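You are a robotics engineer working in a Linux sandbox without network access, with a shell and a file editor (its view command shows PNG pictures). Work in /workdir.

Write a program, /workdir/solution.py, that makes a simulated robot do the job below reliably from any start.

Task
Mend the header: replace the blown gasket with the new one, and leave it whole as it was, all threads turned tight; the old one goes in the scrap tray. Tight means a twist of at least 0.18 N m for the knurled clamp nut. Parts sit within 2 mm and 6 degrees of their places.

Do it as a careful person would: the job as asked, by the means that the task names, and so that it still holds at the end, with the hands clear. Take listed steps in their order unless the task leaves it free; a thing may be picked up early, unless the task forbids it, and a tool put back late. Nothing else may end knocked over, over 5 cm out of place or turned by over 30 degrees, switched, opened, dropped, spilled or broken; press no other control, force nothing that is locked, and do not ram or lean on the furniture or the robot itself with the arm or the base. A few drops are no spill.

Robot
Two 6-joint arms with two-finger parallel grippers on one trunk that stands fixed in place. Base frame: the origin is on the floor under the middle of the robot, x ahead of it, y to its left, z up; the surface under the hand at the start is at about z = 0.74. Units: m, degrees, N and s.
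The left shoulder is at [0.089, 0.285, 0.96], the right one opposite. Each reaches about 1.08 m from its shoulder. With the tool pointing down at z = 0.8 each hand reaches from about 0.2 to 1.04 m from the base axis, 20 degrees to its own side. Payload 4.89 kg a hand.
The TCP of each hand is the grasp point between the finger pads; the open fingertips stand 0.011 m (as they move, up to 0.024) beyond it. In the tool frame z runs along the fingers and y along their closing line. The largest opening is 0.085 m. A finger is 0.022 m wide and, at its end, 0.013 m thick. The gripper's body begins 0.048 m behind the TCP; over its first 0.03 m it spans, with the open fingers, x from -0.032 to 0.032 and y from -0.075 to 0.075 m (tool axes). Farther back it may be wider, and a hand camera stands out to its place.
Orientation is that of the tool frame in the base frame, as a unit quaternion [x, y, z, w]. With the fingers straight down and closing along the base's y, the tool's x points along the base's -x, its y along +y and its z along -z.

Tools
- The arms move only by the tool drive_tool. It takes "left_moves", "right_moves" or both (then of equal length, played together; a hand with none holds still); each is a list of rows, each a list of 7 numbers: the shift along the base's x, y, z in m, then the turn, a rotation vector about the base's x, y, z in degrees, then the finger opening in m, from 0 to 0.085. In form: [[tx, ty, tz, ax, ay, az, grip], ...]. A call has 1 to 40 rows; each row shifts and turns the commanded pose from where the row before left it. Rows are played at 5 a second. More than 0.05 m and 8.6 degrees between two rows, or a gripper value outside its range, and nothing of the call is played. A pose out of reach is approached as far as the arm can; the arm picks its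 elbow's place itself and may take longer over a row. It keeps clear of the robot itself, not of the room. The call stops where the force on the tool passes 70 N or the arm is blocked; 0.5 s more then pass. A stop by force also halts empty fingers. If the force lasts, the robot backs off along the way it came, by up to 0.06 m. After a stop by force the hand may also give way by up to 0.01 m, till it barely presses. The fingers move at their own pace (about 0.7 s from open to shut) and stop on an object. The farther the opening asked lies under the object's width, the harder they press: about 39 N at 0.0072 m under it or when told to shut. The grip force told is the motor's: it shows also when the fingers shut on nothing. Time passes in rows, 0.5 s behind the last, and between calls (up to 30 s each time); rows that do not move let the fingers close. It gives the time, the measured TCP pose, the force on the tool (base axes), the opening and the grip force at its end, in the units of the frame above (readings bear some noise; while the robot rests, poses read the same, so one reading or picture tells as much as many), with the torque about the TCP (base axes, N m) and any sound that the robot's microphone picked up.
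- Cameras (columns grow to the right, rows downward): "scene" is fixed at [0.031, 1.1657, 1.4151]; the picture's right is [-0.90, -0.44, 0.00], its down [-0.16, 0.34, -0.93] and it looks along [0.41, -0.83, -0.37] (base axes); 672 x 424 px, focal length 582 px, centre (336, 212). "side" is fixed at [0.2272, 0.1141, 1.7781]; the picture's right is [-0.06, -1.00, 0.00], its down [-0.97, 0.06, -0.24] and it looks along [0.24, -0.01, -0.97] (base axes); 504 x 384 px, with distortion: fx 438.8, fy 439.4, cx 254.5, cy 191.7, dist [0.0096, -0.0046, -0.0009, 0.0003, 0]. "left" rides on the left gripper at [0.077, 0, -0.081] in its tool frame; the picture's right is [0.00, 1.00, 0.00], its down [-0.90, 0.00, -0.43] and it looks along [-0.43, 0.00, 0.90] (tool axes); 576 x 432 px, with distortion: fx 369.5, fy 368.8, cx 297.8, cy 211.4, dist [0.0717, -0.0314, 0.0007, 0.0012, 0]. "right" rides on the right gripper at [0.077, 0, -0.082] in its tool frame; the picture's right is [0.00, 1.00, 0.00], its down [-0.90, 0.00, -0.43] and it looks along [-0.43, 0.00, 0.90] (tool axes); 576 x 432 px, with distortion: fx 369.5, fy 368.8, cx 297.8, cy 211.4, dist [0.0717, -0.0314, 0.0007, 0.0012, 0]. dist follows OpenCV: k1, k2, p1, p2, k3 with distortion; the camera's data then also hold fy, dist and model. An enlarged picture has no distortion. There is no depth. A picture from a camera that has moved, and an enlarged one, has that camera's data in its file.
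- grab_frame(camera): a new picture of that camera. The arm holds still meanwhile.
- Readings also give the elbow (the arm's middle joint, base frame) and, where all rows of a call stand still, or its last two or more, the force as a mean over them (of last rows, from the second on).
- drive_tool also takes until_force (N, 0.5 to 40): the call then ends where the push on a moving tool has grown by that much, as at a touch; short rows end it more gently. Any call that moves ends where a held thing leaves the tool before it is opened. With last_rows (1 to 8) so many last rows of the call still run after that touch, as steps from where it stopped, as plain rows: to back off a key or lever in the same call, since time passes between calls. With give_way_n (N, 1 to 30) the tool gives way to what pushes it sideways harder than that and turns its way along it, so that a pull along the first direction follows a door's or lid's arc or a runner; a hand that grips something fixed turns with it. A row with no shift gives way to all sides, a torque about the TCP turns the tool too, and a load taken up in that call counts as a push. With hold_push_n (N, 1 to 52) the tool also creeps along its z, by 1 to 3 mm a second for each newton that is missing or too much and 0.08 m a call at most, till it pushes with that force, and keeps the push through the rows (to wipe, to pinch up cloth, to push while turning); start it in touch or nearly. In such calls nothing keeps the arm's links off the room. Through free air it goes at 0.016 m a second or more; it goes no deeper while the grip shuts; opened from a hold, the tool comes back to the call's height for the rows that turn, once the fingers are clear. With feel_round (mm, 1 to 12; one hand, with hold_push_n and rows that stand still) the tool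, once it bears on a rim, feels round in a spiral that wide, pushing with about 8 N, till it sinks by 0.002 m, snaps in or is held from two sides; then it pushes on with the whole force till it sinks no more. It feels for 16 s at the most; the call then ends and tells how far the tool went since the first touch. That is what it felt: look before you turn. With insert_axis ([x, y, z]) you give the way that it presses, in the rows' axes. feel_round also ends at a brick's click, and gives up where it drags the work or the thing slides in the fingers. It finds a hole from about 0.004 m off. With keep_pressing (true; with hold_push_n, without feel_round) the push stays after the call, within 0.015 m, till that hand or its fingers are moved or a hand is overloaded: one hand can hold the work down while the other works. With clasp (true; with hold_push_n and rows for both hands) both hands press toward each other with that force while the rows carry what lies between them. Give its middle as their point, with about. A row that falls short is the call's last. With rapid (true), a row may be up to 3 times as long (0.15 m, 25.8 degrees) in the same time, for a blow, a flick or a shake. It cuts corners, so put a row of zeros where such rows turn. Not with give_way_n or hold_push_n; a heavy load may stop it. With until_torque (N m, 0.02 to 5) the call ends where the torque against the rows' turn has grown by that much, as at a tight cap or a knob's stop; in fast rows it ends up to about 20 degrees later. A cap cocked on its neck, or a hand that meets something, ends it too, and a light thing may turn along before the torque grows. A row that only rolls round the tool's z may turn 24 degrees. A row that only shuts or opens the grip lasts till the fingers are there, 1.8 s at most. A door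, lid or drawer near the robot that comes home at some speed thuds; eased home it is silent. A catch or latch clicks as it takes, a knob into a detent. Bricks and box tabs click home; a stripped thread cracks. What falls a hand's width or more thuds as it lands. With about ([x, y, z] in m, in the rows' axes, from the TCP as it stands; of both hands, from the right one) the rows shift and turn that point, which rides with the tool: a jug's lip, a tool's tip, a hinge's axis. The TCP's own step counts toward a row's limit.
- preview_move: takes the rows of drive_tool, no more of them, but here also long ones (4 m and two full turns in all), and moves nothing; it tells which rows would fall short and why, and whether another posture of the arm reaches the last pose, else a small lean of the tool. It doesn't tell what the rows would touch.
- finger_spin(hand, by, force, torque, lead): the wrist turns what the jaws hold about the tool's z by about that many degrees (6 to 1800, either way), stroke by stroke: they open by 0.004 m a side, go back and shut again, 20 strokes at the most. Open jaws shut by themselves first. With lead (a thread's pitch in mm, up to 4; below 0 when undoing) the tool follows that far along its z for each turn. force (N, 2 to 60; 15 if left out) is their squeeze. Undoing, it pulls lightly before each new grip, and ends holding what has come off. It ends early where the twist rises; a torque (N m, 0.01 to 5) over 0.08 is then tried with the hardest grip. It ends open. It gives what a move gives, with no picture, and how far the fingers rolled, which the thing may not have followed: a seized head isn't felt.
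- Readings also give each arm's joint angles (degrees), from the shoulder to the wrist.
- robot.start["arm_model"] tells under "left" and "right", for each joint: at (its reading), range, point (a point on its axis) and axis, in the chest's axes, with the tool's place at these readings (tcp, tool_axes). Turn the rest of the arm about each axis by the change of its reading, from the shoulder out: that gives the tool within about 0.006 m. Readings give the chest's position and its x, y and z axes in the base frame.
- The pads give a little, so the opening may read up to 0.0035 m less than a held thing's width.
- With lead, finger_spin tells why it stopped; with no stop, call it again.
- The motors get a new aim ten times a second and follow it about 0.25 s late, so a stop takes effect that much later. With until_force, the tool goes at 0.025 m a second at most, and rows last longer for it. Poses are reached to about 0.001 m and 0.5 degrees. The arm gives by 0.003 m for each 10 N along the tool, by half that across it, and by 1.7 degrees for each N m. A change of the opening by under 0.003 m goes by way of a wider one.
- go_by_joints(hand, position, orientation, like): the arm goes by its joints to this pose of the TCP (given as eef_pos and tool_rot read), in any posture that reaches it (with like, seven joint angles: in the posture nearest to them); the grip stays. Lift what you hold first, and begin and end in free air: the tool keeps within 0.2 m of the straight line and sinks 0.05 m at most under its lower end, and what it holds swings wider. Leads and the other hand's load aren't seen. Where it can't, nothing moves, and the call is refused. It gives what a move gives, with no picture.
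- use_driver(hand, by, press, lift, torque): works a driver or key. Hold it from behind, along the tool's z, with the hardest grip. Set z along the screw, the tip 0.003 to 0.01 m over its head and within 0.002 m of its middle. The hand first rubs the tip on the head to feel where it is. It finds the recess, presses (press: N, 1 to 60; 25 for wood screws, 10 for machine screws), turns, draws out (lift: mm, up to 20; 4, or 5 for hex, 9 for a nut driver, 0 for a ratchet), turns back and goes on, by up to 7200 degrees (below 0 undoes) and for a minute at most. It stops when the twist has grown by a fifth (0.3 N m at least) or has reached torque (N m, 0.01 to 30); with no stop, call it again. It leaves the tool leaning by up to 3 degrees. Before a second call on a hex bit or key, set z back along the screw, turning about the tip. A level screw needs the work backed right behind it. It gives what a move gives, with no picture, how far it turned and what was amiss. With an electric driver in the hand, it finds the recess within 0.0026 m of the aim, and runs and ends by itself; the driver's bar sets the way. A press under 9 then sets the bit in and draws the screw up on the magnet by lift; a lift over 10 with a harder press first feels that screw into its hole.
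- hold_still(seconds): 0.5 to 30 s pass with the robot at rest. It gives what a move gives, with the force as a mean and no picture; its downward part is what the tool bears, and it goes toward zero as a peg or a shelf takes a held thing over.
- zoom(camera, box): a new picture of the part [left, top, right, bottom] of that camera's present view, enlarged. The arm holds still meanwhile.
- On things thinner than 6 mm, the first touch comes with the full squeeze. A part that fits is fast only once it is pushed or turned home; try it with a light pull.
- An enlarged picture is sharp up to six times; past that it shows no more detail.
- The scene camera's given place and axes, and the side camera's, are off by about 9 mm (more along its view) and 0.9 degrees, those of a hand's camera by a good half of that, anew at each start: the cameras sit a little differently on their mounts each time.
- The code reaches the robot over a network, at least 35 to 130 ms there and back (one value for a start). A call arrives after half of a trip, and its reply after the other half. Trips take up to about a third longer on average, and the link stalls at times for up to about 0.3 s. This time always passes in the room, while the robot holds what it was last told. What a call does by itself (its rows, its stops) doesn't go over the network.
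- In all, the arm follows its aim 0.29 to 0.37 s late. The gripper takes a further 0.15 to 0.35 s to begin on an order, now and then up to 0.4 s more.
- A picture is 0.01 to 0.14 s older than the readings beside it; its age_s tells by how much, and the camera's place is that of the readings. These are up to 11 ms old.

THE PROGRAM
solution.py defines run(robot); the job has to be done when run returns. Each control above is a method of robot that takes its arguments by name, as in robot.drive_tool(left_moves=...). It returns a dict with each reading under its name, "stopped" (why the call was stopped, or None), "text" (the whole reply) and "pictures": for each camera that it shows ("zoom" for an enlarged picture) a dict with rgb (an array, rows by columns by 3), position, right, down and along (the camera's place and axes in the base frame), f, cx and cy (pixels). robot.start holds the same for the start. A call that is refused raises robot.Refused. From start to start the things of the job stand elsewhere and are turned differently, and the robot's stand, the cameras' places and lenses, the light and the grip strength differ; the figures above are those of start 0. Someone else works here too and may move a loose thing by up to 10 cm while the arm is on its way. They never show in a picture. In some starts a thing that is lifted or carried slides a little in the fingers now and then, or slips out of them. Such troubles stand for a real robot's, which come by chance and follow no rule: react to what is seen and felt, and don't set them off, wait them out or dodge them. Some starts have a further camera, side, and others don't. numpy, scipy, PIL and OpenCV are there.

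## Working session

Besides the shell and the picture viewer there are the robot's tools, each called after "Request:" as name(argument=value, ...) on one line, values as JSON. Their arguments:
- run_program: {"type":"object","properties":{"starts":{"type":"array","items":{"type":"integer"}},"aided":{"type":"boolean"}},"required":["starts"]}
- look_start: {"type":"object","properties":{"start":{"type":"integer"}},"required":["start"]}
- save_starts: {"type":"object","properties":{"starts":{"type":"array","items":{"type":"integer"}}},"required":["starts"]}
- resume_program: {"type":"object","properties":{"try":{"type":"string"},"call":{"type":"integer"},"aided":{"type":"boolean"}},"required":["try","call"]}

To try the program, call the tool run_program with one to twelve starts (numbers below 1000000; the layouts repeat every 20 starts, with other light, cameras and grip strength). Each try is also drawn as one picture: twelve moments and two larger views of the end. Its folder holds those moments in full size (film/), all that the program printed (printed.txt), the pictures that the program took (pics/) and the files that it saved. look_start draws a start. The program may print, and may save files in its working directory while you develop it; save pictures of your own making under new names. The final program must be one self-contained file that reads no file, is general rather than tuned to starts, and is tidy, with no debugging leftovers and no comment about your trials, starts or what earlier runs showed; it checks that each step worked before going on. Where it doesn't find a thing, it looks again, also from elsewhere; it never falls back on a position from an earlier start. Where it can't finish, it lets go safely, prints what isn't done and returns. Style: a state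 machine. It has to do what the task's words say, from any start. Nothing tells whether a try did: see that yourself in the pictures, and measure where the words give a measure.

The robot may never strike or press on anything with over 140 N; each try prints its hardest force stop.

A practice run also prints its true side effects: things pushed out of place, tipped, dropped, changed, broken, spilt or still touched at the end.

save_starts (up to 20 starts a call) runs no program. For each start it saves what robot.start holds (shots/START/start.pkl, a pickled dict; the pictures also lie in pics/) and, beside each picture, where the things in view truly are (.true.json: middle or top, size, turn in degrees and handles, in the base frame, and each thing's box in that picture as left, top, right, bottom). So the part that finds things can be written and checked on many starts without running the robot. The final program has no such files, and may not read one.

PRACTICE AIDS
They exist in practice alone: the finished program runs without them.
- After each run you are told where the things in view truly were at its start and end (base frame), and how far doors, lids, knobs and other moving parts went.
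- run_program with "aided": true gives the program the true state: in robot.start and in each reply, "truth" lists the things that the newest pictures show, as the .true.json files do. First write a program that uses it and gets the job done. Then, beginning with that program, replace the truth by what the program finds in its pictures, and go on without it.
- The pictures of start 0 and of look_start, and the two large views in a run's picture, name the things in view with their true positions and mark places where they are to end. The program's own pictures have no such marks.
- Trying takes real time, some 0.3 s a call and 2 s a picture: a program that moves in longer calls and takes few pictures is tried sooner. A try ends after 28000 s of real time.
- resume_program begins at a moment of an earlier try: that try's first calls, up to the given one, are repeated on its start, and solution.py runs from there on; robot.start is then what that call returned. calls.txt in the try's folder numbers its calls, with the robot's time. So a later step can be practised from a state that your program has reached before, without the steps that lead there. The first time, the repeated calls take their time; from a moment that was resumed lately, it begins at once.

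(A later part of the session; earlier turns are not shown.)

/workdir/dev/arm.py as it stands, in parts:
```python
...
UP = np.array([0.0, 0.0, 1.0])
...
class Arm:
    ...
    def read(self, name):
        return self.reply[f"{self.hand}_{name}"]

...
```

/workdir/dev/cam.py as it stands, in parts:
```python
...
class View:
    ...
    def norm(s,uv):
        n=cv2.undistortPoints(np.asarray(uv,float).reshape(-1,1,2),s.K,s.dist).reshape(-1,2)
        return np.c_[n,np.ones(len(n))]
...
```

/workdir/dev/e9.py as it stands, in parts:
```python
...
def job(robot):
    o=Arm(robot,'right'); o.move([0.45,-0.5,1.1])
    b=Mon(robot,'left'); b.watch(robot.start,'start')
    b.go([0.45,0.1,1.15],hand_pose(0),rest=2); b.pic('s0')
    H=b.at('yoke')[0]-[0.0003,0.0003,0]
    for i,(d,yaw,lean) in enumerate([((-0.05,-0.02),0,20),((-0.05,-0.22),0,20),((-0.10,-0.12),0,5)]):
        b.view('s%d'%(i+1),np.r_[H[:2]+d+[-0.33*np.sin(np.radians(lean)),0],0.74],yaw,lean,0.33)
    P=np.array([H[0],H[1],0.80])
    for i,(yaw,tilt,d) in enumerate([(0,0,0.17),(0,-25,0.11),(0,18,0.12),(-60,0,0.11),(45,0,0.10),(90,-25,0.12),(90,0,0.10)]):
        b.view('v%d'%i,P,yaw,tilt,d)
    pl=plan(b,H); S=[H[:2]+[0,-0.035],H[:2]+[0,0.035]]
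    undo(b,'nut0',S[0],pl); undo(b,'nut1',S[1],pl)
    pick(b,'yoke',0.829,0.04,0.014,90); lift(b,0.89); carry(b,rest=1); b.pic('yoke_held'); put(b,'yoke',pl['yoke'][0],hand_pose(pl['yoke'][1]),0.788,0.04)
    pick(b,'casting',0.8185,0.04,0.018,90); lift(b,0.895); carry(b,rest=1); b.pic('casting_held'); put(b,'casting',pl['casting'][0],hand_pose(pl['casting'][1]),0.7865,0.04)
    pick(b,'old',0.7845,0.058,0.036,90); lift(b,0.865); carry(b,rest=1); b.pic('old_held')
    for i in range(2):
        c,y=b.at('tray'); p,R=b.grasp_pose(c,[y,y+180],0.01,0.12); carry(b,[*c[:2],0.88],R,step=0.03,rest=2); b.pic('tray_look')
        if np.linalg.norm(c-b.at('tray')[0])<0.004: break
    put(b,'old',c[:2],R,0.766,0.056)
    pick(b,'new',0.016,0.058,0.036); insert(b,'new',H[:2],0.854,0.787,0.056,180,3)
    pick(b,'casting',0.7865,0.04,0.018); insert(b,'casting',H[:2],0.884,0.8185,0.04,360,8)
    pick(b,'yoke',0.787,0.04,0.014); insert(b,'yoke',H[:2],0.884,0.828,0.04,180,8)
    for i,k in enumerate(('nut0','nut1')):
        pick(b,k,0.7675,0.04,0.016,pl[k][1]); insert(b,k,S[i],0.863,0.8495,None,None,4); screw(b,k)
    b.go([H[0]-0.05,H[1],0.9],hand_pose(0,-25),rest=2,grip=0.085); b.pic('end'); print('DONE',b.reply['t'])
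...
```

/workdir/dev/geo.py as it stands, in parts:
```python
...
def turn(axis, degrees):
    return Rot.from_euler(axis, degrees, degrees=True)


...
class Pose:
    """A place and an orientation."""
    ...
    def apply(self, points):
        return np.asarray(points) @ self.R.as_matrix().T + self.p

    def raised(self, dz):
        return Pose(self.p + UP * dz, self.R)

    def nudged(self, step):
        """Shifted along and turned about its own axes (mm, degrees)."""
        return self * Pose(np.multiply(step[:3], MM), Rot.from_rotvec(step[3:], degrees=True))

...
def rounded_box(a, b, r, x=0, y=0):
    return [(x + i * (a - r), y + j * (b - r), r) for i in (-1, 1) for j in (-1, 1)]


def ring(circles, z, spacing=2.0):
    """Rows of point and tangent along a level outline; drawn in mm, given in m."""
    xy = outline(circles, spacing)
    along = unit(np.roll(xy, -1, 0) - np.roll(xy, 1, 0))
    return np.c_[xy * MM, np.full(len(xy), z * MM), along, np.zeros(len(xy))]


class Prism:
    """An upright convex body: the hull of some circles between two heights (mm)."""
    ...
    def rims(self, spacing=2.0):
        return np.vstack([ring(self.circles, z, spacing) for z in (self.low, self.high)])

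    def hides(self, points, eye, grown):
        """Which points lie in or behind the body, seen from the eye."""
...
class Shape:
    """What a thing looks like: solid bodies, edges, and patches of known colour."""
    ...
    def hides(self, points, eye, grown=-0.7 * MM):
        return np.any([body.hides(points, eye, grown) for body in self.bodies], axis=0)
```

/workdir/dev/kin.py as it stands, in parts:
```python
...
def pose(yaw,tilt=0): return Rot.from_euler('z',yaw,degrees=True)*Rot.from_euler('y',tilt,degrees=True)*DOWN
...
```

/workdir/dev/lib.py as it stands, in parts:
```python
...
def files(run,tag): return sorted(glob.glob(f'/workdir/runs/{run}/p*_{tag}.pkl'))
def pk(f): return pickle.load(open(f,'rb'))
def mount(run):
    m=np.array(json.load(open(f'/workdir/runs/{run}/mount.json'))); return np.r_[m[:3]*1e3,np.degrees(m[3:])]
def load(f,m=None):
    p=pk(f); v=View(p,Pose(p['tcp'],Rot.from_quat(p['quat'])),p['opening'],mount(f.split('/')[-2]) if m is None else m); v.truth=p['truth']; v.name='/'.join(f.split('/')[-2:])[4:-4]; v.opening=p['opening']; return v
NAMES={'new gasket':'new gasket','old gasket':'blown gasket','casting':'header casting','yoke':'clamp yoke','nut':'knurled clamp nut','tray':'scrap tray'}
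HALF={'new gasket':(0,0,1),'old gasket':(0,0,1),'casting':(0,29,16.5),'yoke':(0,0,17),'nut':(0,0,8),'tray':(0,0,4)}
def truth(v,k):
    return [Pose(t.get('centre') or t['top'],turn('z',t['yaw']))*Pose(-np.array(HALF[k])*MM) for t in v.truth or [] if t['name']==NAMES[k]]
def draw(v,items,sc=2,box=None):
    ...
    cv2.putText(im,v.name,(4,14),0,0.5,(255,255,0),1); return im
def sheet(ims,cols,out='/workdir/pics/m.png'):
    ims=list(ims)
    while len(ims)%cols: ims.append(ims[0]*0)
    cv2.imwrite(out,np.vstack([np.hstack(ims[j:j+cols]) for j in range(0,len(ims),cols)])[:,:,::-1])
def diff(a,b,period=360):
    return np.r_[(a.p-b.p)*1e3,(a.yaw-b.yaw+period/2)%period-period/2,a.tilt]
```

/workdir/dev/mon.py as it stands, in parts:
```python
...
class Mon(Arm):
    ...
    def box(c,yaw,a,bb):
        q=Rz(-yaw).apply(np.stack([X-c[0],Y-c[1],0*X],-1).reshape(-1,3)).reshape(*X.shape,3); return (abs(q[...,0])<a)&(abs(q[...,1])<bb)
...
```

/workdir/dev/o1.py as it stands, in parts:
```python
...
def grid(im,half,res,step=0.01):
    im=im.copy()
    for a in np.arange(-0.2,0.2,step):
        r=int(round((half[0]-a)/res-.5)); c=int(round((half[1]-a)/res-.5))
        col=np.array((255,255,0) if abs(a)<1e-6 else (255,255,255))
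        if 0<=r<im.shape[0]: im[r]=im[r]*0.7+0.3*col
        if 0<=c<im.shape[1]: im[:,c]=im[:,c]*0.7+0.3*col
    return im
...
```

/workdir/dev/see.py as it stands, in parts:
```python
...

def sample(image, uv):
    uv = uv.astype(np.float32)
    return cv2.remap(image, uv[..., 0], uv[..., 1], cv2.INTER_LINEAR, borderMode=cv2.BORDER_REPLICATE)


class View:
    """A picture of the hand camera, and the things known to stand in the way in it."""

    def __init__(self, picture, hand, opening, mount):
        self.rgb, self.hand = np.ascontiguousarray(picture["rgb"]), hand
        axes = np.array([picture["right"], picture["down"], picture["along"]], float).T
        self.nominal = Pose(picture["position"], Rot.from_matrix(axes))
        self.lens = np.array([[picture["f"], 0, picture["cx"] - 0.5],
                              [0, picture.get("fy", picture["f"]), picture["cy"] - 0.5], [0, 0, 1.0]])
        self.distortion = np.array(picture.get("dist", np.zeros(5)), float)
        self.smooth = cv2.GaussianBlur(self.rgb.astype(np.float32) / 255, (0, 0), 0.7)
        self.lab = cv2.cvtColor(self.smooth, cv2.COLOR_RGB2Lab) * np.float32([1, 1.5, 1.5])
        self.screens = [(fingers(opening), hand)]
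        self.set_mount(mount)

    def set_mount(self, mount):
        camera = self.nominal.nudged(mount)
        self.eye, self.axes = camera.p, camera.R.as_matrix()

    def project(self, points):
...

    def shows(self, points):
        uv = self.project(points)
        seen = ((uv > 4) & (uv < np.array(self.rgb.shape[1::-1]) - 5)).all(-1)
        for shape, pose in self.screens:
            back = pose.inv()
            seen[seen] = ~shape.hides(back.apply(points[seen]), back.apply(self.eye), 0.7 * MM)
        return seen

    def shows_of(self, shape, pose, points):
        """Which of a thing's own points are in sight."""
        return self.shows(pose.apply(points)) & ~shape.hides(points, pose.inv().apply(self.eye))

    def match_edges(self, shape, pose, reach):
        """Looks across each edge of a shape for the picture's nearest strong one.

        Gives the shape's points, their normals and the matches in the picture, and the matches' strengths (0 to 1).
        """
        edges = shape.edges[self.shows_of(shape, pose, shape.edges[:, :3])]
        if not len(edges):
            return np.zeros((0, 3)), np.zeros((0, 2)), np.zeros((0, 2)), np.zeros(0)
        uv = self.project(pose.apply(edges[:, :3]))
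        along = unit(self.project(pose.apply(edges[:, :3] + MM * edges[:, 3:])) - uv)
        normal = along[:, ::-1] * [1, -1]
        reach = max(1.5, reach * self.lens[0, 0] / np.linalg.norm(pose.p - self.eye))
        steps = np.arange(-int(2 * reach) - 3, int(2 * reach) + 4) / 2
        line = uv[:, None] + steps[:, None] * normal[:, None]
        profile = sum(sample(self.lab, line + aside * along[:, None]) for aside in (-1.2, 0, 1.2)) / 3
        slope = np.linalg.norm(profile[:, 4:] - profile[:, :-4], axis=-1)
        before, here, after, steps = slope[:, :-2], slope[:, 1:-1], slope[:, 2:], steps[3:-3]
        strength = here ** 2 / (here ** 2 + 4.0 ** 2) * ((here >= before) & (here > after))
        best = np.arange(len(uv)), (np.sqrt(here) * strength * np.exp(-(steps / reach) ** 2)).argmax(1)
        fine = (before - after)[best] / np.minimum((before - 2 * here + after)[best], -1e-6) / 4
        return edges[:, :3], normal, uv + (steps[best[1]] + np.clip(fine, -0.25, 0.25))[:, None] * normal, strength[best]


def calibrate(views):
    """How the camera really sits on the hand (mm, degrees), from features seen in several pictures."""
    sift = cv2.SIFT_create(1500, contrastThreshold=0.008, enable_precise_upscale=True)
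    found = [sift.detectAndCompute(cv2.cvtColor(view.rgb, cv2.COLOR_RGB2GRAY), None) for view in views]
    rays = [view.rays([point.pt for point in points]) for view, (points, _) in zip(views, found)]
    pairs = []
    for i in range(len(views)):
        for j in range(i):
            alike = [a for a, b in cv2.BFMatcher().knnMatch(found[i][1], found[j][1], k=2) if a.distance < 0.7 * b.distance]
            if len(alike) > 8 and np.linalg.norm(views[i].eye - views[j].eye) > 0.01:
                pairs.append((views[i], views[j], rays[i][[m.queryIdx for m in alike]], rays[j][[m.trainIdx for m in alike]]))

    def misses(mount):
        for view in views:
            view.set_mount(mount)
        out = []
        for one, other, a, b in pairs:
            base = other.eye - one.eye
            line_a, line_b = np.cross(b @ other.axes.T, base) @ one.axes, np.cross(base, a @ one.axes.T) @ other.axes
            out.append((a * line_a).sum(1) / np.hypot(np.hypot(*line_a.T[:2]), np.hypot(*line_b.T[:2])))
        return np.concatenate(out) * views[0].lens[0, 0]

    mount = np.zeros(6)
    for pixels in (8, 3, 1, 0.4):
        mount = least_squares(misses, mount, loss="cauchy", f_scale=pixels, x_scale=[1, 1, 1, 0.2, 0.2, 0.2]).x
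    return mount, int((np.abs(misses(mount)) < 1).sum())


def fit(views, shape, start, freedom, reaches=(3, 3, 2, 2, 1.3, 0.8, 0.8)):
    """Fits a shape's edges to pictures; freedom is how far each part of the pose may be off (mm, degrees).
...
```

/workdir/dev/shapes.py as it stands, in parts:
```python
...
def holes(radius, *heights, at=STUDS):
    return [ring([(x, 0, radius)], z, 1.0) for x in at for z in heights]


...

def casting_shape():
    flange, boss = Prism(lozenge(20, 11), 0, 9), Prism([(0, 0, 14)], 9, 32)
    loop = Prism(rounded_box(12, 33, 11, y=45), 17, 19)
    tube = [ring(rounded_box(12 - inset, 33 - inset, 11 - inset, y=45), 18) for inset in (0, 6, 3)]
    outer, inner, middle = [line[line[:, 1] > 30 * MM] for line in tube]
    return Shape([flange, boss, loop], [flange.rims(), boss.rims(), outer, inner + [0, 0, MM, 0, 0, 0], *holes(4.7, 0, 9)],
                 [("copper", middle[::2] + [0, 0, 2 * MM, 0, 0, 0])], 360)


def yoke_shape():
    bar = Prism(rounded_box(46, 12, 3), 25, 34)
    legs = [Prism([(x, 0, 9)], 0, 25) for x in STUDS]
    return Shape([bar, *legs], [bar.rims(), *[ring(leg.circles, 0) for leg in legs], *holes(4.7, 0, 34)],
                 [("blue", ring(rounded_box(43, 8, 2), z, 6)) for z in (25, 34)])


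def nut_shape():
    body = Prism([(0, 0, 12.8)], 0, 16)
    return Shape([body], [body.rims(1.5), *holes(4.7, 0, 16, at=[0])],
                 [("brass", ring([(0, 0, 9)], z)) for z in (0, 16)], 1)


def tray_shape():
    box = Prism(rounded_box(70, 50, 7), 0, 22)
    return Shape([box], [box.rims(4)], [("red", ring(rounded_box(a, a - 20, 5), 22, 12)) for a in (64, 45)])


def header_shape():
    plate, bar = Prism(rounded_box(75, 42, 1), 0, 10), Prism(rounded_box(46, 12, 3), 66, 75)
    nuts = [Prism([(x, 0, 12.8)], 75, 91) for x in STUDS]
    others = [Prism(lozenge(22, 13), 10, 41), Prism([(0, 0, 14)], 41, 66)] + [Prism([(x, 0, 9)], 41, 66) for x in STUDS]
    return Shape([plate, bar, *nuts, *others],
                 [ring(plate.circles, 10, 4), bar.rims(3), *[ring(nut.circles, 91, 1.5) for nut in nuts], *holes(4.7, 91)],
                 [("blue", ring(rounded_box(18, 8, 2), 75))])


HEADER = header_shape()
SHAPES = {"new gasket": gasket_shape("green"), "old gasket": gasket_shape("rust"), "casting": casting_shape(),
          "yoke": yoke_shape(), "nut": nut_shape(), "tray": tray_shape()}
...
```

```bash
cd /workdir/dev; python3 - <<'E'
from lib import *
for i in range(1,13):
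    run=f'013_start{i}'; A=[load(f,np.zeros(6)) for f in files(run,'*')]
    rel=[v.hand.inv()*v.nominal for v in A]; R0=Rot.concatenate([r.R for r in rel]).mean()
    # rel.p = m + R^T b
    M=np.vstack([np.c_[np.eye(3),v.hand.R.as_matrix().T] for v in A]); y=np.concatenate([r.p for r in rel])*1e3
    x=np.linalg.lstsq(M,y,rcond=None)[0]
    s=f'{i} m {x[:3]} b {x[3:]} res {(y-M@x).reshape(-1,3).std(0)} rot {np.std([(R0.inv()*r.R).as_rotvec(degrees=True) for r in rel],0)}'
    for mode in (0,1,2):
        V=[load(f,np.zeros(6)) for f in files(run,'[sv]?')]
        for v in V:
            if mode==1: v.nominal=v.hand*rel[0]
            if mode==2: v.nominal=Pose((v.hand*rel[0]).p,v.nominal.R)
        m,n=calibrate(V); T=truth(V[0],'yoke')[0].raised(-0.041); P,q=fit(V[4:],HEADER,T,[5,5,5,0,0,5])
        s+=f' | {n} {diff(P,T)[:3]} {q:.2f}'
    print(s)
E
```

```text
1 m [ 76.85  -0.05 -81.23] b [-0.66 -1.17  0.38] res [0.15 0.18 0.18] rot [0.04 0.07 0.05] | 2613 [-0.6  -0.89  0.1 ] 0.77 | 2580 [-0.05 -0.12 -0.  ] 0.78 | 2606 [0.05 0.28 0.05] 0.73
2 m [ 76.91   0.04 -81.51] b [0.69 1.02 0.16] res [0.12 0.21 0.19] rot [0.03 0.04 0.04] | 2913 [ 0.78  1.24 -0.01] 0.77 | 2906 [ 0.    0.31 -0.49] 0.72 | 2907 [ 0.18  0.26 -0.18] 0.73
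3 m [ 76.91  -0.01 -81.15] b [-1.77 -0.5   0.58] res [0.18 0.16 0.16] rot [0.07 0.05 0.04] | 3214 [-1.54 -0.4   0.18] 0.72 | 3180 [-0.01  0.13  0.43] 0.75 | 3207 [ 0.14  0.13 -0.63] 0.72
4 m [ 76.94   0.02 -81.02] b [ 1.62 -0.22  0.62] res [0.15 0.2  0.23] rot [0.05 0.04 0.06] | 2744 [ 1.45 -0.07 -0.34] 0.70 | 2725 [ 0.15 -0.13 -0.35] 0.69 | 2749 [ 0.08  0.19 -0.65] 0.70
5 m [ 76.98  -0.02 -81.43] b [-1.14 -0.46  0.14] res [0.14 0.2  0.15] rot [0.04 0.05 0.05] | 2945 [-0.92 -0.45  0.39] 0.77 | 2899 [ 0.36 -0.2  -0.27] 0.71 | 2937 [ 0.24 -0.19 -0.31] 0.75
6 m [ 76.9    0.08 -81.21] b [-0.73 -0.99  0.38] res [0.2  0.24 0.15] rot [0.06 0.05 0.05] | 3465 [-0.79 -1.2   0.54] 0.72 | 3435 [-0.16 -0.15  0.69] 0.70 | 3475 [-0.21 -0.24 -0.39] 0.70
7 m [ 76.97  -0.01 -81.7 ] b [ 1.38  0.42 -0.02] res [0.18 0.2  0.12] rot [0.05 0.06 0.04] | 2875 [ 1.13  0.33 -0.36] 0.71 | 2871 [-0.02 -0.09 -0.56] 0.71 | 2861 [-0.18 -0.12 -0.03] 0.71
8 m [ 76.87   0.05 -81.47] b [-1.61  0.56  0.28] res [0.17 0.18 0.18] rot [0.06 0.07 0.06] | 2926 [-1.28  0.89  0.24] 0.76 | 2892 [ 0.07  0.02 -0.43] 0.71 | 2905 [ 0.19  0.57 -0.07] 0.72
9 m [ 76.88   0.01 -81.27] b [1.18 0.3  0.38] res [0.14 0.13 0.16] rot [0.03 0.04 0.04] | 2958 [1.3  0.46 0.18] 0.69 | 2936 [-0.04  0.13 -0.98] 0.68 | 2964 [ 0.12  0.21 -0.38] 0.67
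10 m [ 76.93   0.04 -81.53] b [-0.09 -1.12  0.11] res [0.18 0.17 0.18] rot [0.04 0.05 0.05] | 3366 [ 0.16 -0.84  0.04] 0.74 | 3331 [-0.1   0.17  0.09] 0.77 | 3363 [ 0.2   0.38 -0.24] 0.73
11 m [ 76.92  -0.04 -81.22] b [ 0.8  -1.39  0.4 ] res [0.17 0.16 0.19] rot [0.07 0.05 0.05] | 2866 [ 0.77 -1.16  0.07] 0.71 | 2839 [0.17 0.07 0.34] 0.71 | 2861 [ 0.08  0.41 -0.62] 0.70
12 m [ 76.87   0.04 -81.36] b [-0.18 -1.68  0.31] res [0.16 0.18 0.18] rot [0.09 0.05 0.04] | 3259 [-0.54 -1.4   0.58] 0.69 | 3259 [ 0.19 -0.03  0.35] 0.65 | 3265 [-0.35  0.35 -0.99] 0.69
```

```bash
cd /workdir/dev; python3 - <<'E'
import re
s=open('see.py').read()
s=s.replace('''        axes = np.array([picture["right"], picture["down"], picture["along"]], float).T
        self.nominal = Pose(picture["position"], Rot.from_matrix(axes))
''','')
s=s.replace("camera = self.nominal.nudged(mount)","camera = self.hand * mount")
s=s.replace('''def calibrate(views):
    """How the camera really sits on the hand (mm, degrees), from features seen in several pictures."""''','''def calibrate(views, mount):
    """How the camera really sits on the hand, from features seen in several pictures; and how many agree."""''')
s=s.replace('''    def misses(mount):
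        for view in views:
            view.set_mount(mount)''','''    def misses(step):
        for view in views:
            view.set_mount(mount.nudged(step))''')
s=s.replace('''    mount = np.zeros(6)
    for pixels in (8, 3, 1, 0.4):
        mount = least_squares(misses, mount, loss="cauchy", f_scale=pixels, x_scale=[1, 1, 1, 0.2, 0.2, 0.2]).x
    return mount, int((np.abs(misses(mount)) < 1).sum())''','''    step = np.zeros(6)
    for pixels in (8, 3, 1, 0.4):
        step = least_squares(misses, step, loss="cauchy", f_scale=pixels, x_scale=[1, 1, 1, 0.2, 0.2, 0.2]).x
    return mount.nudged(step), int((np.abs(misses(step)) < 1).sum())''')
s=s.replace('''class View:''','''def camera_pose(picture):
    axes = np.array([picture["right"], picture["down"], picture["along"]], float).T
    return Pose(picture["position"], Rot.from_matrix(axes))


class View:''')
open('see.py','w').write(s)
s=open('shapes.py').read()
s=s.replace('''    loop = Prism(rounded_box(12, 33, 11, y=45), 17, 19)
    tube = [ring(rounded_box(12 - inset, 33 - inset, 11 - inset, y=45), 18) for inset in (0, 6, 3)]''','''    loop = Prism(rounded_box(12, 33, 11, y=43), 15, 16)
    tube = [ring(rounded_box(12 - inset, 33 - inset, 11 - inset, y=43), 15.5) for inset in (0, 6, 3)]''')
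s=s.replace("outer, inner + [0, 0, MM, 0, 0, 0], *holes","outer, inner, *holes").replace("middle[::2] + [0, 0, 2 * MM, 0, 0, 0]","middle[::2]")
s=s.replace('''    body = Prism([(0, 0, 12.8)], 0, 16)
    return Shape([body], [body.rims(1.5), *holes(4.7, 0, 16, at=[0])],
                 [("brass", ring([(0, 0, 9)], z)) for z in (0, 16)], 1)''','''    body, collar = Prism([(0, 0, 12.55)], 4.5, 16), Prism([(0, 0, 8)], 0, 4.5)
    return Shape([body, collar], [body.rims(1.5), *holes(4.7, 0, 16, at=[0])], [("brass", ring([(0, 0, 9)], 16))], 1)''')
s=s.replace('''rounded_box(70, 50, 7), 0, 22)
    return Shape([box], [box.rims(4)]''','''rounded_box(69, 49, 7), 0, 21.5)
    return Shape([box], [ring(box.circles, 21.5, 4)]''').replace("(x, 0, 12.8)], 75, 91","(x, 0, 12.55)], 75, 91")
open('shapes.py','w').write(s)
s=open('lib.py').read()
s=re.sub(r"def mount\(run\):\n.*\n",'''def mount(run):
    f=f'/workdir/runs/{run}/mount2.json'
    if not os.path.exists(f):
        V=[load(x,Pose()) for x in files(run,'[sv]?')]; m=V[0].hand.inv()*camera_pose(pk(files(run,'s0')[0]))
        for v in V: v.set_mount(m)
        m,n=calibrate(V,m); json.dump([*m.p,*m.R.as_quat()],open(f,'w'))
    m=json.load(open(f)); return Pose(m[:3],Rot.from_quat(m[3:]))
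''',s)
open('lib.py','w').write(s)
E
python3 - <<'E'
from lib import *
import matplotlib; matplotlib.use('Agg'); import matplotlib.pyplot as plt
fig,ax=plt.subplots(1,2,figsize=(17,9)); cols={'green':'g','rust':'k','copper':'orangered','blue':'b','brass':'gold','red':'r','steel':'c','wood':'saddlebrown','bronze':'m'}
def uv(c): c=c+0.02; return np.c_[np.log(c[:,0]/c[:,1]),np.log(c[:,2]/c[:,1]),np.log(c[:,1])]
D={k:[] for k in cols}
for i in range(1,13):
    run=f'013_start{i}'; v=load(files(run,'v0')[0]); H=truth(v,'yoke')[0].raised(-0.041)
    W=ring(rounded_box(95,60,10),0,3)[:,:3]; w=np.median(uv(sample(v.smooth,v.project(H.apply(W))[None])[0]),0); print(i,w,end=';')
    for f in files(run,'*'):
        v=load(f)
        for k,sh in SHAPES.items():
            for T in truth(v,k):
                if k=='old gasket' and not re.search('old_',f) if (re:=__import__('re')) else 0: continue
                if k=='nut' and T.p[2]>0.8 and '_v' not in f and 'held' not in f: continue
                if k=='yoke' and T.p[2]>0.775 and 'yoke' not in f: continue
                P,q=fit([v],sh,T,[2,2,1,0,0,2],(1.5,1))
                if q<0.45: continue
                for c,pts in sh.paint:
                    pts=pts[v.shows_of(sh,P,pts)]
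                    if len(pts)>8: D[c].append(np.median(uv(sample(v.smooth,v.project(P.apply(pts))[None])[0]),0)-w)
        if 'put' in f and 'old' not in f:
            pts=v.hand.p*[1,1,0]+[0,0,0.74]+ring([(0,0,45)],0)[:,:3]; pts=pts[v.shows(pts)]; D['wood']+=list(uv(sample(v.smooth,v.project(pts)[None])[0])[::10]-w)
        if 'old_held' in f:
            pts=H.apply(ring(rounded_box(70,35,3),10,10)[:,:3]); pts=pts[v.shows(pts)]; D['steel']+=list(uv(sample(v.smooth,v.project(pts)[None])[0])-w)
for c,d in D.items():
    if d: d=np.array(d); ax[0].plot(d[:,0],d[:,1],'.',color=cols[c],ms=4); ax[1].plot(d[:,0],d[:,2],'.',color=cols[c],ms=4)
ax[0].grid(); ax[1].grid(); plt.tight_layout(); plt.savefig('/workdir/pics/m.png',dpi=80)
E
```

```text
Traceback (most recent call last):
  File "<stdin>", line 2, in <module>
ModuleNotFoundError: No module named 'matplotlib'
```

View /workdir/pics/m.png

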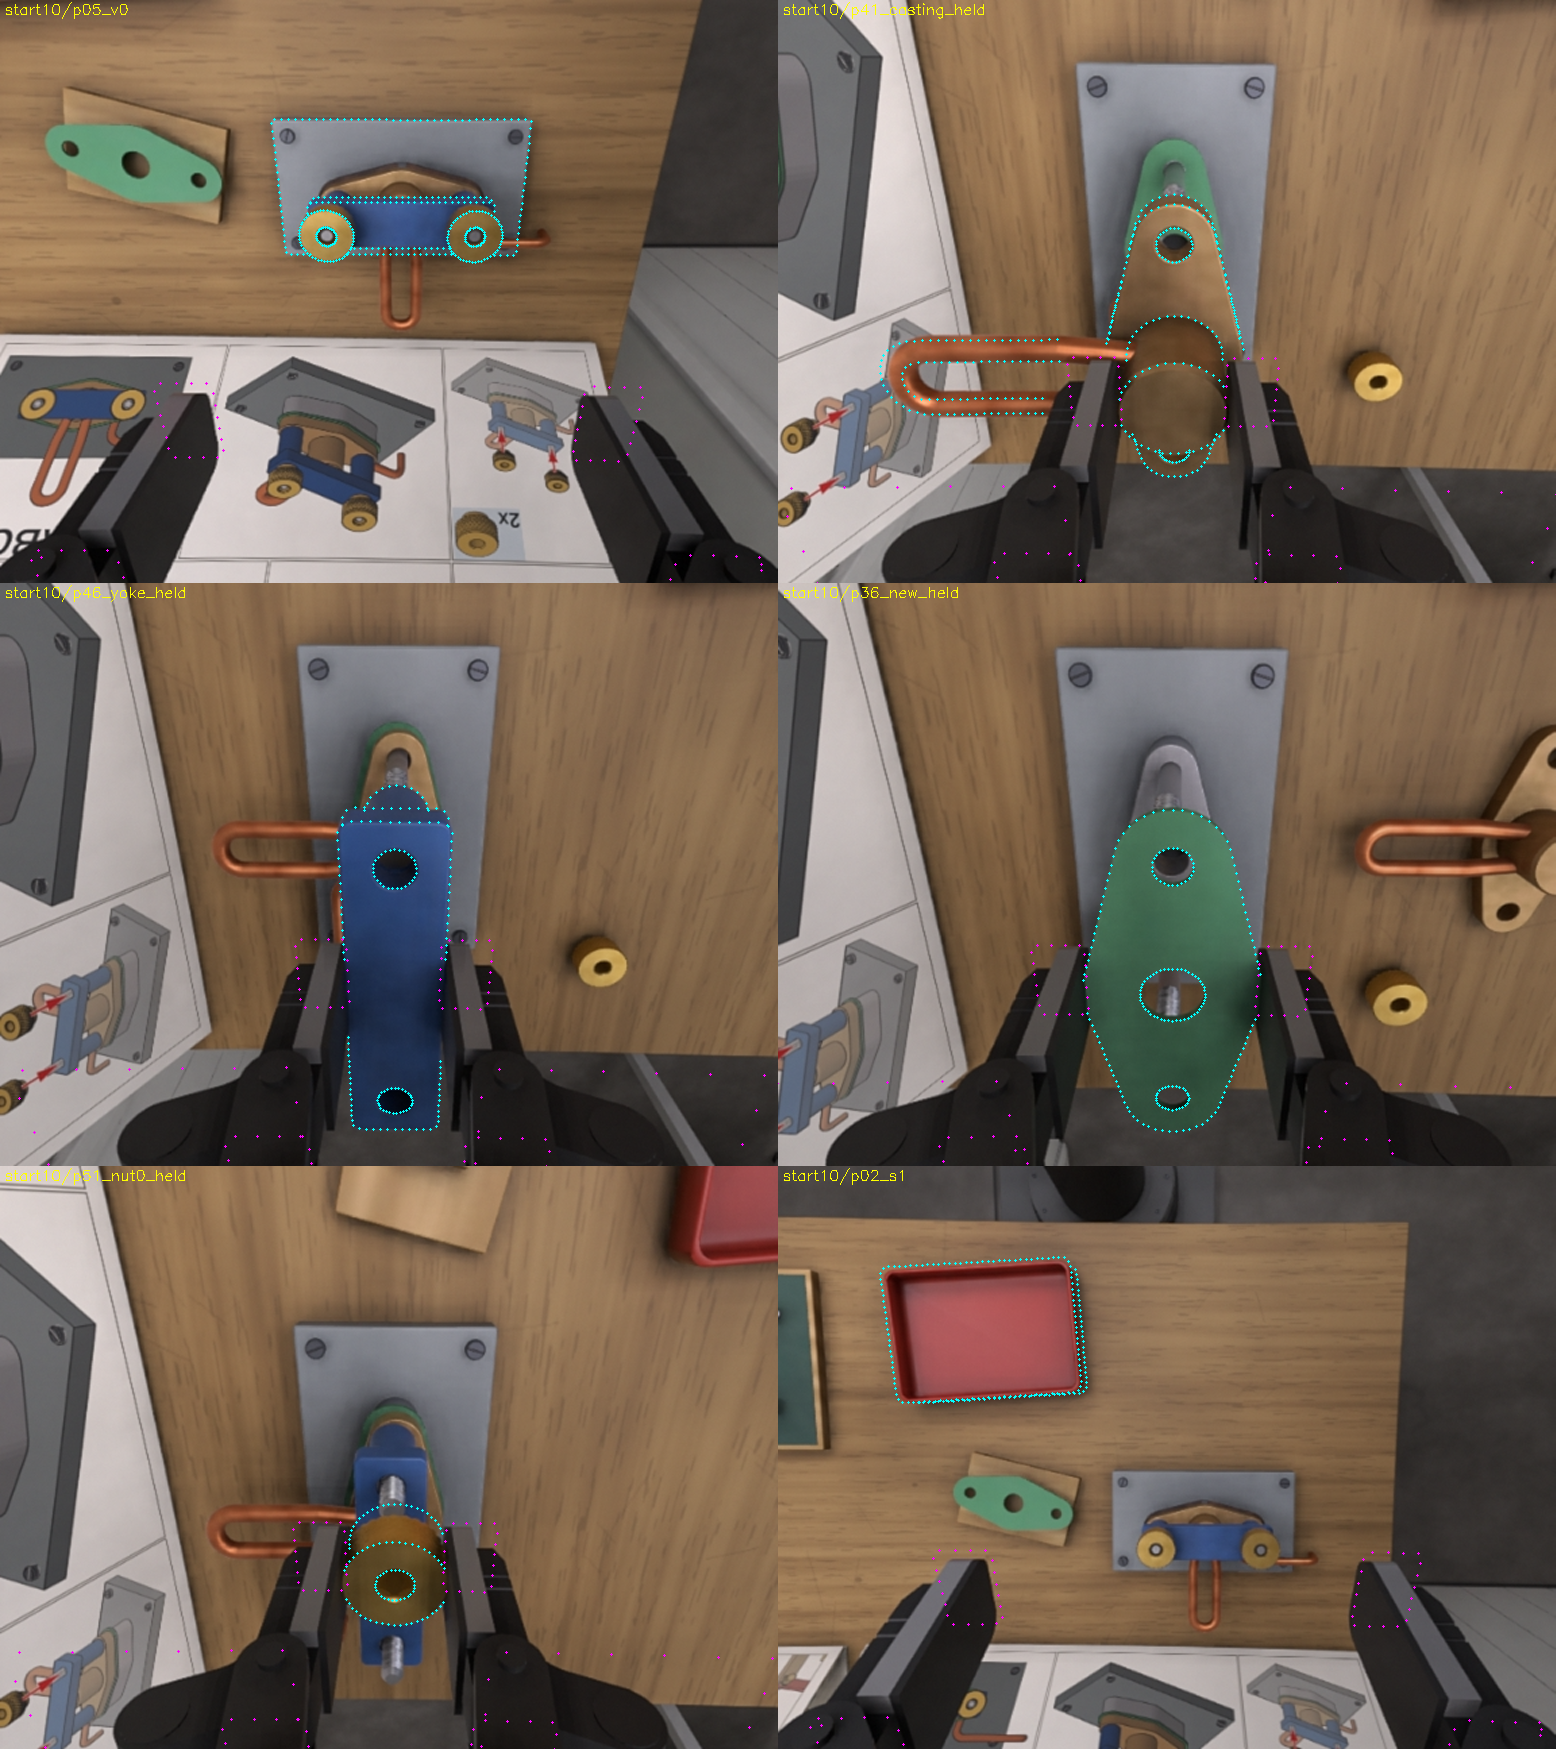

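```bash
cd /workdir/dev; python3 - <<'E'
from lib import *
import collections
def uv(c): c=c+0.02; return np.c_[np.log(c[:,0]/c[:,1]),np.log(c[:,2]/c[:,1]),np.log(c[:,1])]
D=collections.defaultdict(list)
for i in range(1,13):
    run=f'013_start{i}'; v=load(files(run,'v0')[0]); H=truth(v,'yoke')[0].raised(-0.041)
    W=ring(rounded_box(95,60,10),0,3)[:,:3]; w=np.median(uv(sample(v.smooth,v.project(H.apply(W))[None])[0]),0); print(i,w,end=';')
    for f in files(run,'*'):
        v=load(f)
        for k,sh in SHAPES.items():
            for T in truth(v,k):
                if k=='old gasket' and 'old_' not in f: continue
                if k=='nut' and T.p[2]>0.8 and '_v' not in f and 'held' not in f: continue
                if k=='yoke' and T.p[2]>0.775 and 'yoke' not in f: continue
                P,q=fit([v],sh,T,[2,2,1,0,0,2],(1.5,1))
                if q<0.45: continue
                for c,pts in sh.paint:
                    pts=pts[v.shows_of(sh,P,pts)]
                    if len(pts)>8: D[c].append(np.median(uv(sample(v.smooth,v.project(P.apply(pts))[None])[0]),0)-w)
        if 'put' in f and 'old' not in f:
            pts=v.hand.p*[1,1,0]+[0,0,0.74]+ring([(0,0,45)],0)[:,:3]; pts=pts[v.shows(pts)]; D['wood']+=list(uv(sample(v.smooth,v.project(pts)[None])[0])[::5]-w)
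        if 'old_held' in f:
            pts=H.apply(ring(rounded_box(70,35,3),10,10)[:,:3]); pts=pts[v.shows(pts)]; D['steel']+=list(uv(sample(v.smooth,v.project(pts)[None])[0])-w)
print()
for c,d in D.items():
    d=np.array(d); print(c,len(d),*[np.percentile(d[:,j],[2,10,50,90,98]) for j in range(3)])
E
```

```text
1 [ 0.21 -0.28 -0.75];2 [ 0.25 -0.32 -0.95];3 [ 0.28 -0.32 -0.87];4 [ 0.29 -0.32 -0.95];5 [ 0.22 -0.31 -0.73];6 [ 0.27 -0.3  -1.  ];7 [ 0.31 -0.33 -0.96];8 [ 0.25 -0.31 -0.82];9 [ 0.21 -0.3  -0.95];10 [ 0.25 -0.33 -0.83];11 [ 0.23 -0.27 -1.04];12 [ 0.27 -0.37 -0.79];
green 181 [-0.7  -0.69 -0.68 -0.67 -0.63] [0.06 0.07 0.08 0.1  0.11] [-0.22 -0.1   0.3   0.4   0.48]
copper 145 [0.2  0.25 0.31 0.37 0.39] [-0.2  -0.16 -0.12 -0.04 -0.01] [-0.6  -0.42 -0.25  0.03  0.31]
red 424 [0.29 0.39 0.59 0.98 1.05] [0.14 0.17 0.26 0.35 0.36] [-1.53 -1.3  -0.55 -0.2  -0.06]
brass 380 [-0.22 -0.08 -0.03 -0.02 -0.01] [-0.29 -0.27 -0.25 -0.16 -0.04] [-0.56 -0.39  0.11  0.66  0.84]
wood 1392 [-0.59 -0.02 -0.    0.02  0.35] [-0.1  -0.03  0.01  0.05  0.78] [-0.73 -0.39 -0.09  0.09  0.18]
blue 85 [-0.64 -0.62 -0.6  -0.55 -0.51] [0.72 0.76 0.79 0.8  0.81] [-0.81 -0.73 -0.34 -0.08  0.1 ]
rust 30 [0.01 0.01 0.02 0.02 0.03] [0.2  0.21 0.22 0.23 0.23] [-0.89 -0.85 -0.69 -0.45 -0.38]
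steel 246 [-0.28 -0.27 -0.26 -0.01  0.05] [0.2  0.24 0.38 0.39 0.44] [-0.86 -0.71  0.07  0.34  0.45]
```

```bash
cd /workdir/dev; python3 - <<'E'
s=open('see.py').read()
s=s.replace('''def sample(image, uv):''','''WOOD = np.array([0.26, -0.32])
# Each colour's log(red / green) and log(blue / green) as against the bench's, and how far they may stray.
COLOURS = {"wood": (0, 0, 0.1, 0.12), "green": (-0.68, 0.08, 0.25, 0.25), "blue": (-0.6, 0.78, 0.3, 0.3),
           "red": (0.7, 0.26, 0.45, 0.25), "copper": (0.32, -0.12, 0.2, 0.2), "brass": (-0.05, -0.27, 0.2, 0.17),
           "rust": (0.04, 0.21, 0.17, 0.13), "steel": (-0.26, 0.38, 0.14, 0.14)}


def sample(image, uv):''')
s=s.replace('''    def __init__(self, picture, hand, opening, mount):''','''    def __init__(self, picture, hand, opening, mount, wood):''')
s=s.replace('''        self.smooth = cv2.GaussianBlur(self.rgb.astype(np.float32) / 255, (0, 0), 0.7)
        self.lab = cv2.cvtColor(self.smooth, cv2.COLOR_RGB2Lab) * np.float32([1, 1.5, 1.5])
''','''        smooth = cv2.GaussianBlur(self.rgb.astype(np.float32) / 255, (0, 0), 0.7)
        self.lab = cv2.cvtColor(smooth, cv2.COLOR_RGB2Lab) * np.float32([1, 1.5, 1.5])
        self.tint = np.log((smooth[..., ::2] + 0.02) / (smooth[..., 1:2] + 0.02))
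        self.wood = wood
''')
s=s.replace('''    def shows(self, points):
        uv = self.project(points)
        seen = ((uv > 4) & (uv < np.array(self.rgb.shape[1::-1]) - 5)).all(-1)
''','''    def inside(self, uv):
        return ((uv > 4) & (uv < np.array(self.rgb.shape[1::-1]) - 5)).all(-1)

    def shows(self, points):
        seen = self.inside(self.project(points))
''')
s=s.replace('''    def match_edges(''','''    def colour(self, name, points):
        """How well the picture has this colour at these points, from 0 to 1."""
        uv = self.project(points).reshape(-1, points.shape[-2], 2)
        stray = (sample(self.tint, uv) - self.wood - COLOURS[name][:2]) / COLOURS[name][2:]
        match = 1 / (1 + (stray ** 2).sum(-1) ** 3)
        if name == "brass":
            match = np.maximum(match, sample(self.lab, uv)[..., 0] > 88)
        return (match * self.inside(uv)).reshape(points.shape[:-1])

    def painted(self, shape, pose):
        """How well a thing in this pose has its colours."""
        seen = [(name, points[self.shows_of(shape, pose, points)]) for name, points in shape.paint]
        matches = [self.colour(name, pose.apply(points)) for name, points in seen if len(points) > 2]
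        return float(np.concatenate(matches).mean()) if matches else 0.0

    def edge_maps(self, grid):
        """For eight directions on a level grid, how clearly an edge runs that way."""
        uv = self.project(grid)
        gx, gy = [cv2.Sobel(sample(self.lab, uv), cv2.CV_32F, *order) / 4 for order in ((0, 1), (1, 0))]
        xx, xy, yy = (gx * gx).sum(-1), (gx * gy).sum(-1), (gy * gy).sum(-1)
        weight = (self.inside(uv) / (xx + yy + 1e-6) / (xx + yy + 7.0 ** 2)).astype(np.float32)
        ways = [(float(np.cos(a)), float(np.sin(a))) for a in np.arange(8) * np.pi / 8]
        return [cv2.GaussianBlur(cv2.dilate((s * s * xx - 2 * s * c * xy + c * c * yy) ** 2 * weight, np.ones((2, 2))), (3, 3), 0)
                for c, s in ways]

    def match_edges(''')
s+='''

def sweep(view, shape, lying, half, count=3):
    """The likeliest poses of a thing that lies as given, but turned anyhow and up to half (m) away."""
    size = np.linalg.norm(shape.edges[:, :3], axis=1).max()
    cell = max(1.5 * MM, half / 180)
    n, pad = int(half / cell), int(size / cell) + 2
    steps = np.arange(-n - pad, n + pad + 1) * cell
    ground = np.stack(np.meshgrid(steps, steps, [0], indexing="ij"), -1)[:, :, 0] + lying.p
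    maps = {}

    def layer(z, kind):
        level = round(z / 0.003)
        key = level, kind if kind in COLOURS else None
        if key not in maps:
            grid = ground + UP * level * 0.003
            maps[key] = view.colour(kind, grid).astype(np.float32) if key[1] else view.edge_maps(grid)
        return maps[key] if key[1] else maps[key][kind]

    above = lying.R.inv().apply(UP)
    edges = shape.edges[~shape.hides(shape.edges[:, :3], above)]
    edges = edges[lying.R.apply(edges[:, 3:])[:, 2] ** 2 < 0.5]
    edges = edges[::1 + len(edges) // 130]
    paint = [(name, point) for name, points in shape.paint for point in points[~shape.hides(points, above)]]
    paint = paint[::1 + len(paint) // 30]
    best, best_yaw = np.zeros((2, 2 * n + 1, 2 * n + 1), np.float32)
    for yaw in np.arange(0, shape.period if lying.tilt < 1 else 360, np.degrees(min(0.3, 2.5 * cell / size))):
        R = turn("z", yaw) * lying.R
        along = R.apply(edges[:, 3:])
        ways = np.round(np.arctan2(along[:, 1], along[:, 0]) * 8 / np.pi).astype(int) % 8
        score = np.ones_like(best)
        for kinds, points, floor in ((ways.tolist(), edges[:, :3], 0), ([name for name, _ in paint], [p for _, p in paint], 0.3)):
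            total = np.zeros_like(best)
            for kind, (x, y, z) in zip(kinds, R.apply(points)):
                i, j = pad + round(x / cell), pad + round(y / cell)
                total += layer(z, kind)[i:i + 2 * n + 1, j:j + 2 * n + 1]
            score *= floor + total / len(kinds)
        best_yaw[score > best] = yaw
        best = np.maximum(best, score)
    peaks = np.argwhere(best == ndimage.maximum_filter(best, int(0.03 / cell)))
    peaks = peaks[np.argsort(-best[tuple(peaks.T)])[:count]]
    return [Pose(ground[i + pad, j + pad], turn("z", best_yaw[i, j]) * lying.R) for i, j in peaks if best[i, j] > 0.15]
'''
open('see.py','w').write(s)
s=open('shapes.py').read()
s=s.replace('''def casting_shape():''','''def loop(inset, z):
    """A line along the casting's copper loop."""
    line = ring(rounded_box(12 - inset, 33 - inset, 11 - inset, y=43), z)
    return line[line[:, 1] > 30 * MM]


def casting_shape():''')
a=s.index('    loop = Prism('); b=s.index('def yoke_shape')
s=s[:a]+'''    tube = Prism(rounded_box(12, 33, 11, y=43), 15, 16)
    return Shape([flange, boss, tube], [flange.rims(), boss.rims(), loop(0, 15.5), loop(6, 15.5), *holes(4.7, 0, 9)],
                 [("copper", loop(3, 15.5))], 360)


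'''+s[b:]
s=s.replace('''[("blue", ring(rounded_box(18, 8, 2), 75))])''','''[("blue", ring(rounded_box(18, 8, 2), 75)), ("copper", loop(3, 47.5))], 360)''')
open('shapes.py','w').write(s)
s=open('lib.py').read()
s=s.replace("if m is None else m);","if m is None else m,WOOD);")
s=s.replace("v.truth=p['truth'];","v.truth=p['truth']; v.wood=wood(f.split('/')[-2]);")
s+='''
import functools
@functools.cache
def wood(run):
    p=pk(files(run,'v0')[0]); t=View(p,Pose(),0.08,Pose(),WOOD).tint.reshape(-1,2); return np.median(t[np.linalg.norm(t-WOOD,axis=1)<0.15],0)
'''
open('lib.py','w').write(s)
E
python3 - <<'E'
from lib import *
for i in range(1,13):
    run=f'013_start{i}'; f=files(run,'s0')[0]; v=load(f,Pose()); v.set_mount(v.hand.inv()*camera_pose(pk(f))); v.wood=WOOD
    T=truth(v,'yoke')[0].raised(-0.041); t=time.time(); C=sweep(v,HEADER,Pose([0.6,0.1,0.74]),0.45); t=time.time()-t
    s=f'{i} {t:.1f}s'
    for c in C:
        P,q=fit([v],HEADER,c,[10,10,8,0,0,8],(5,4,3,2,1.5)); s+=f' | {diff(P,T)[:4].round()} q {q:.2f} c {v.painted(HEADER,P):.2f}'
    print(s)
E
```

```text
1 1.6s | [-1. -2. -0. -0.] q 0.92 c 0.84 | [154. -38.   2.   9.] q 0.25 c 0.32 | [ 306. -309.    3.   68.] q 0.31 c 0.94
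2 1.6s | [-2. -1. -5. -1.] q 0.75 c 0.97 | [158. -41.  -6.   7.] q 0.30 c 0.38 | [ 116. -178.   -3.  -24.] q 0.32 c 0.17
3 1.5s | [-2. -1. -5. -0.] q 0.73 c 0.99 | [155. -42.  -4.   7.] q 0.25 c 0.33 | [ 112. -181.   -2.  -24.] q 0.26 c 0.20
4 1.6s | [ 5. -0.  8.  0.] q 0.70 c 0.96 | [189. -51.  -2. 149.] q 0.38 c 0.27 | [117. -13.   1. 166.] q 0.22 c 0.39
5 1.5s | [ 0.  6. -5.  0.] q 0.78 c 0.91 | [160. -45.  -4. 144.] q 0.29 c 0.36 | [102. -16.  -1. 154.] q 0.27 c 0.21
6 1.5s | [ 0. -1.  2.  0.] q 0.64 c 0.98 | [165. -41.  -2.   9.] q 0.28 c 0.38 | [ 111. -203.    4.  179.] q 0.24 c 0.24
7 1.6s | [-7.  5.  4.  0.] q 0.78 c 0.99 | [ 343. -341.   -1.   51.] q 0.37 c 0.00 | [157. -33.   1.   7.] q 0.26 c 0.30
8 1.5s | [-1. -1. -5.  0.] q 0.77 c 0.96 | [162. -41.  -4.   8.] q 0.28 c 0.36 | [ 99. -15.  -6. 166.] q 0.24 c 0.37
9 1.5s | [ 3. -1. -1.  0.] q 0.90 c 0.91 | [162. -37.  -2.  10.] q 0.25 c 0.29 | [ 326. -306.   -0.   70.] q 0.33 c 0.79
10 1.5s | [ 4. -2. -0.  0.] q 0.71 c 0.97 | [167. -42.   1.   9.] q 0.28 c 0.33 | [ 367. -270.    2.   82.] q 0.29 c 0.33
11 1.5s | [ 6. -2.  2.  0.] q 0.90 c 0.88 | [174. -44.  -6.   8.] q 0.29 c 0.34 | [ 333. -312.    2.   70.] q 0.33 c 0.87
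12 1.5s | [ 2. -0. -3.  0.] q 0.81 c 0.75 | [-15. 118.   0. -86.] q 0.24 c 0.22 | [-146. -109.    1.  -25.] q 0.28 c 0.03
```

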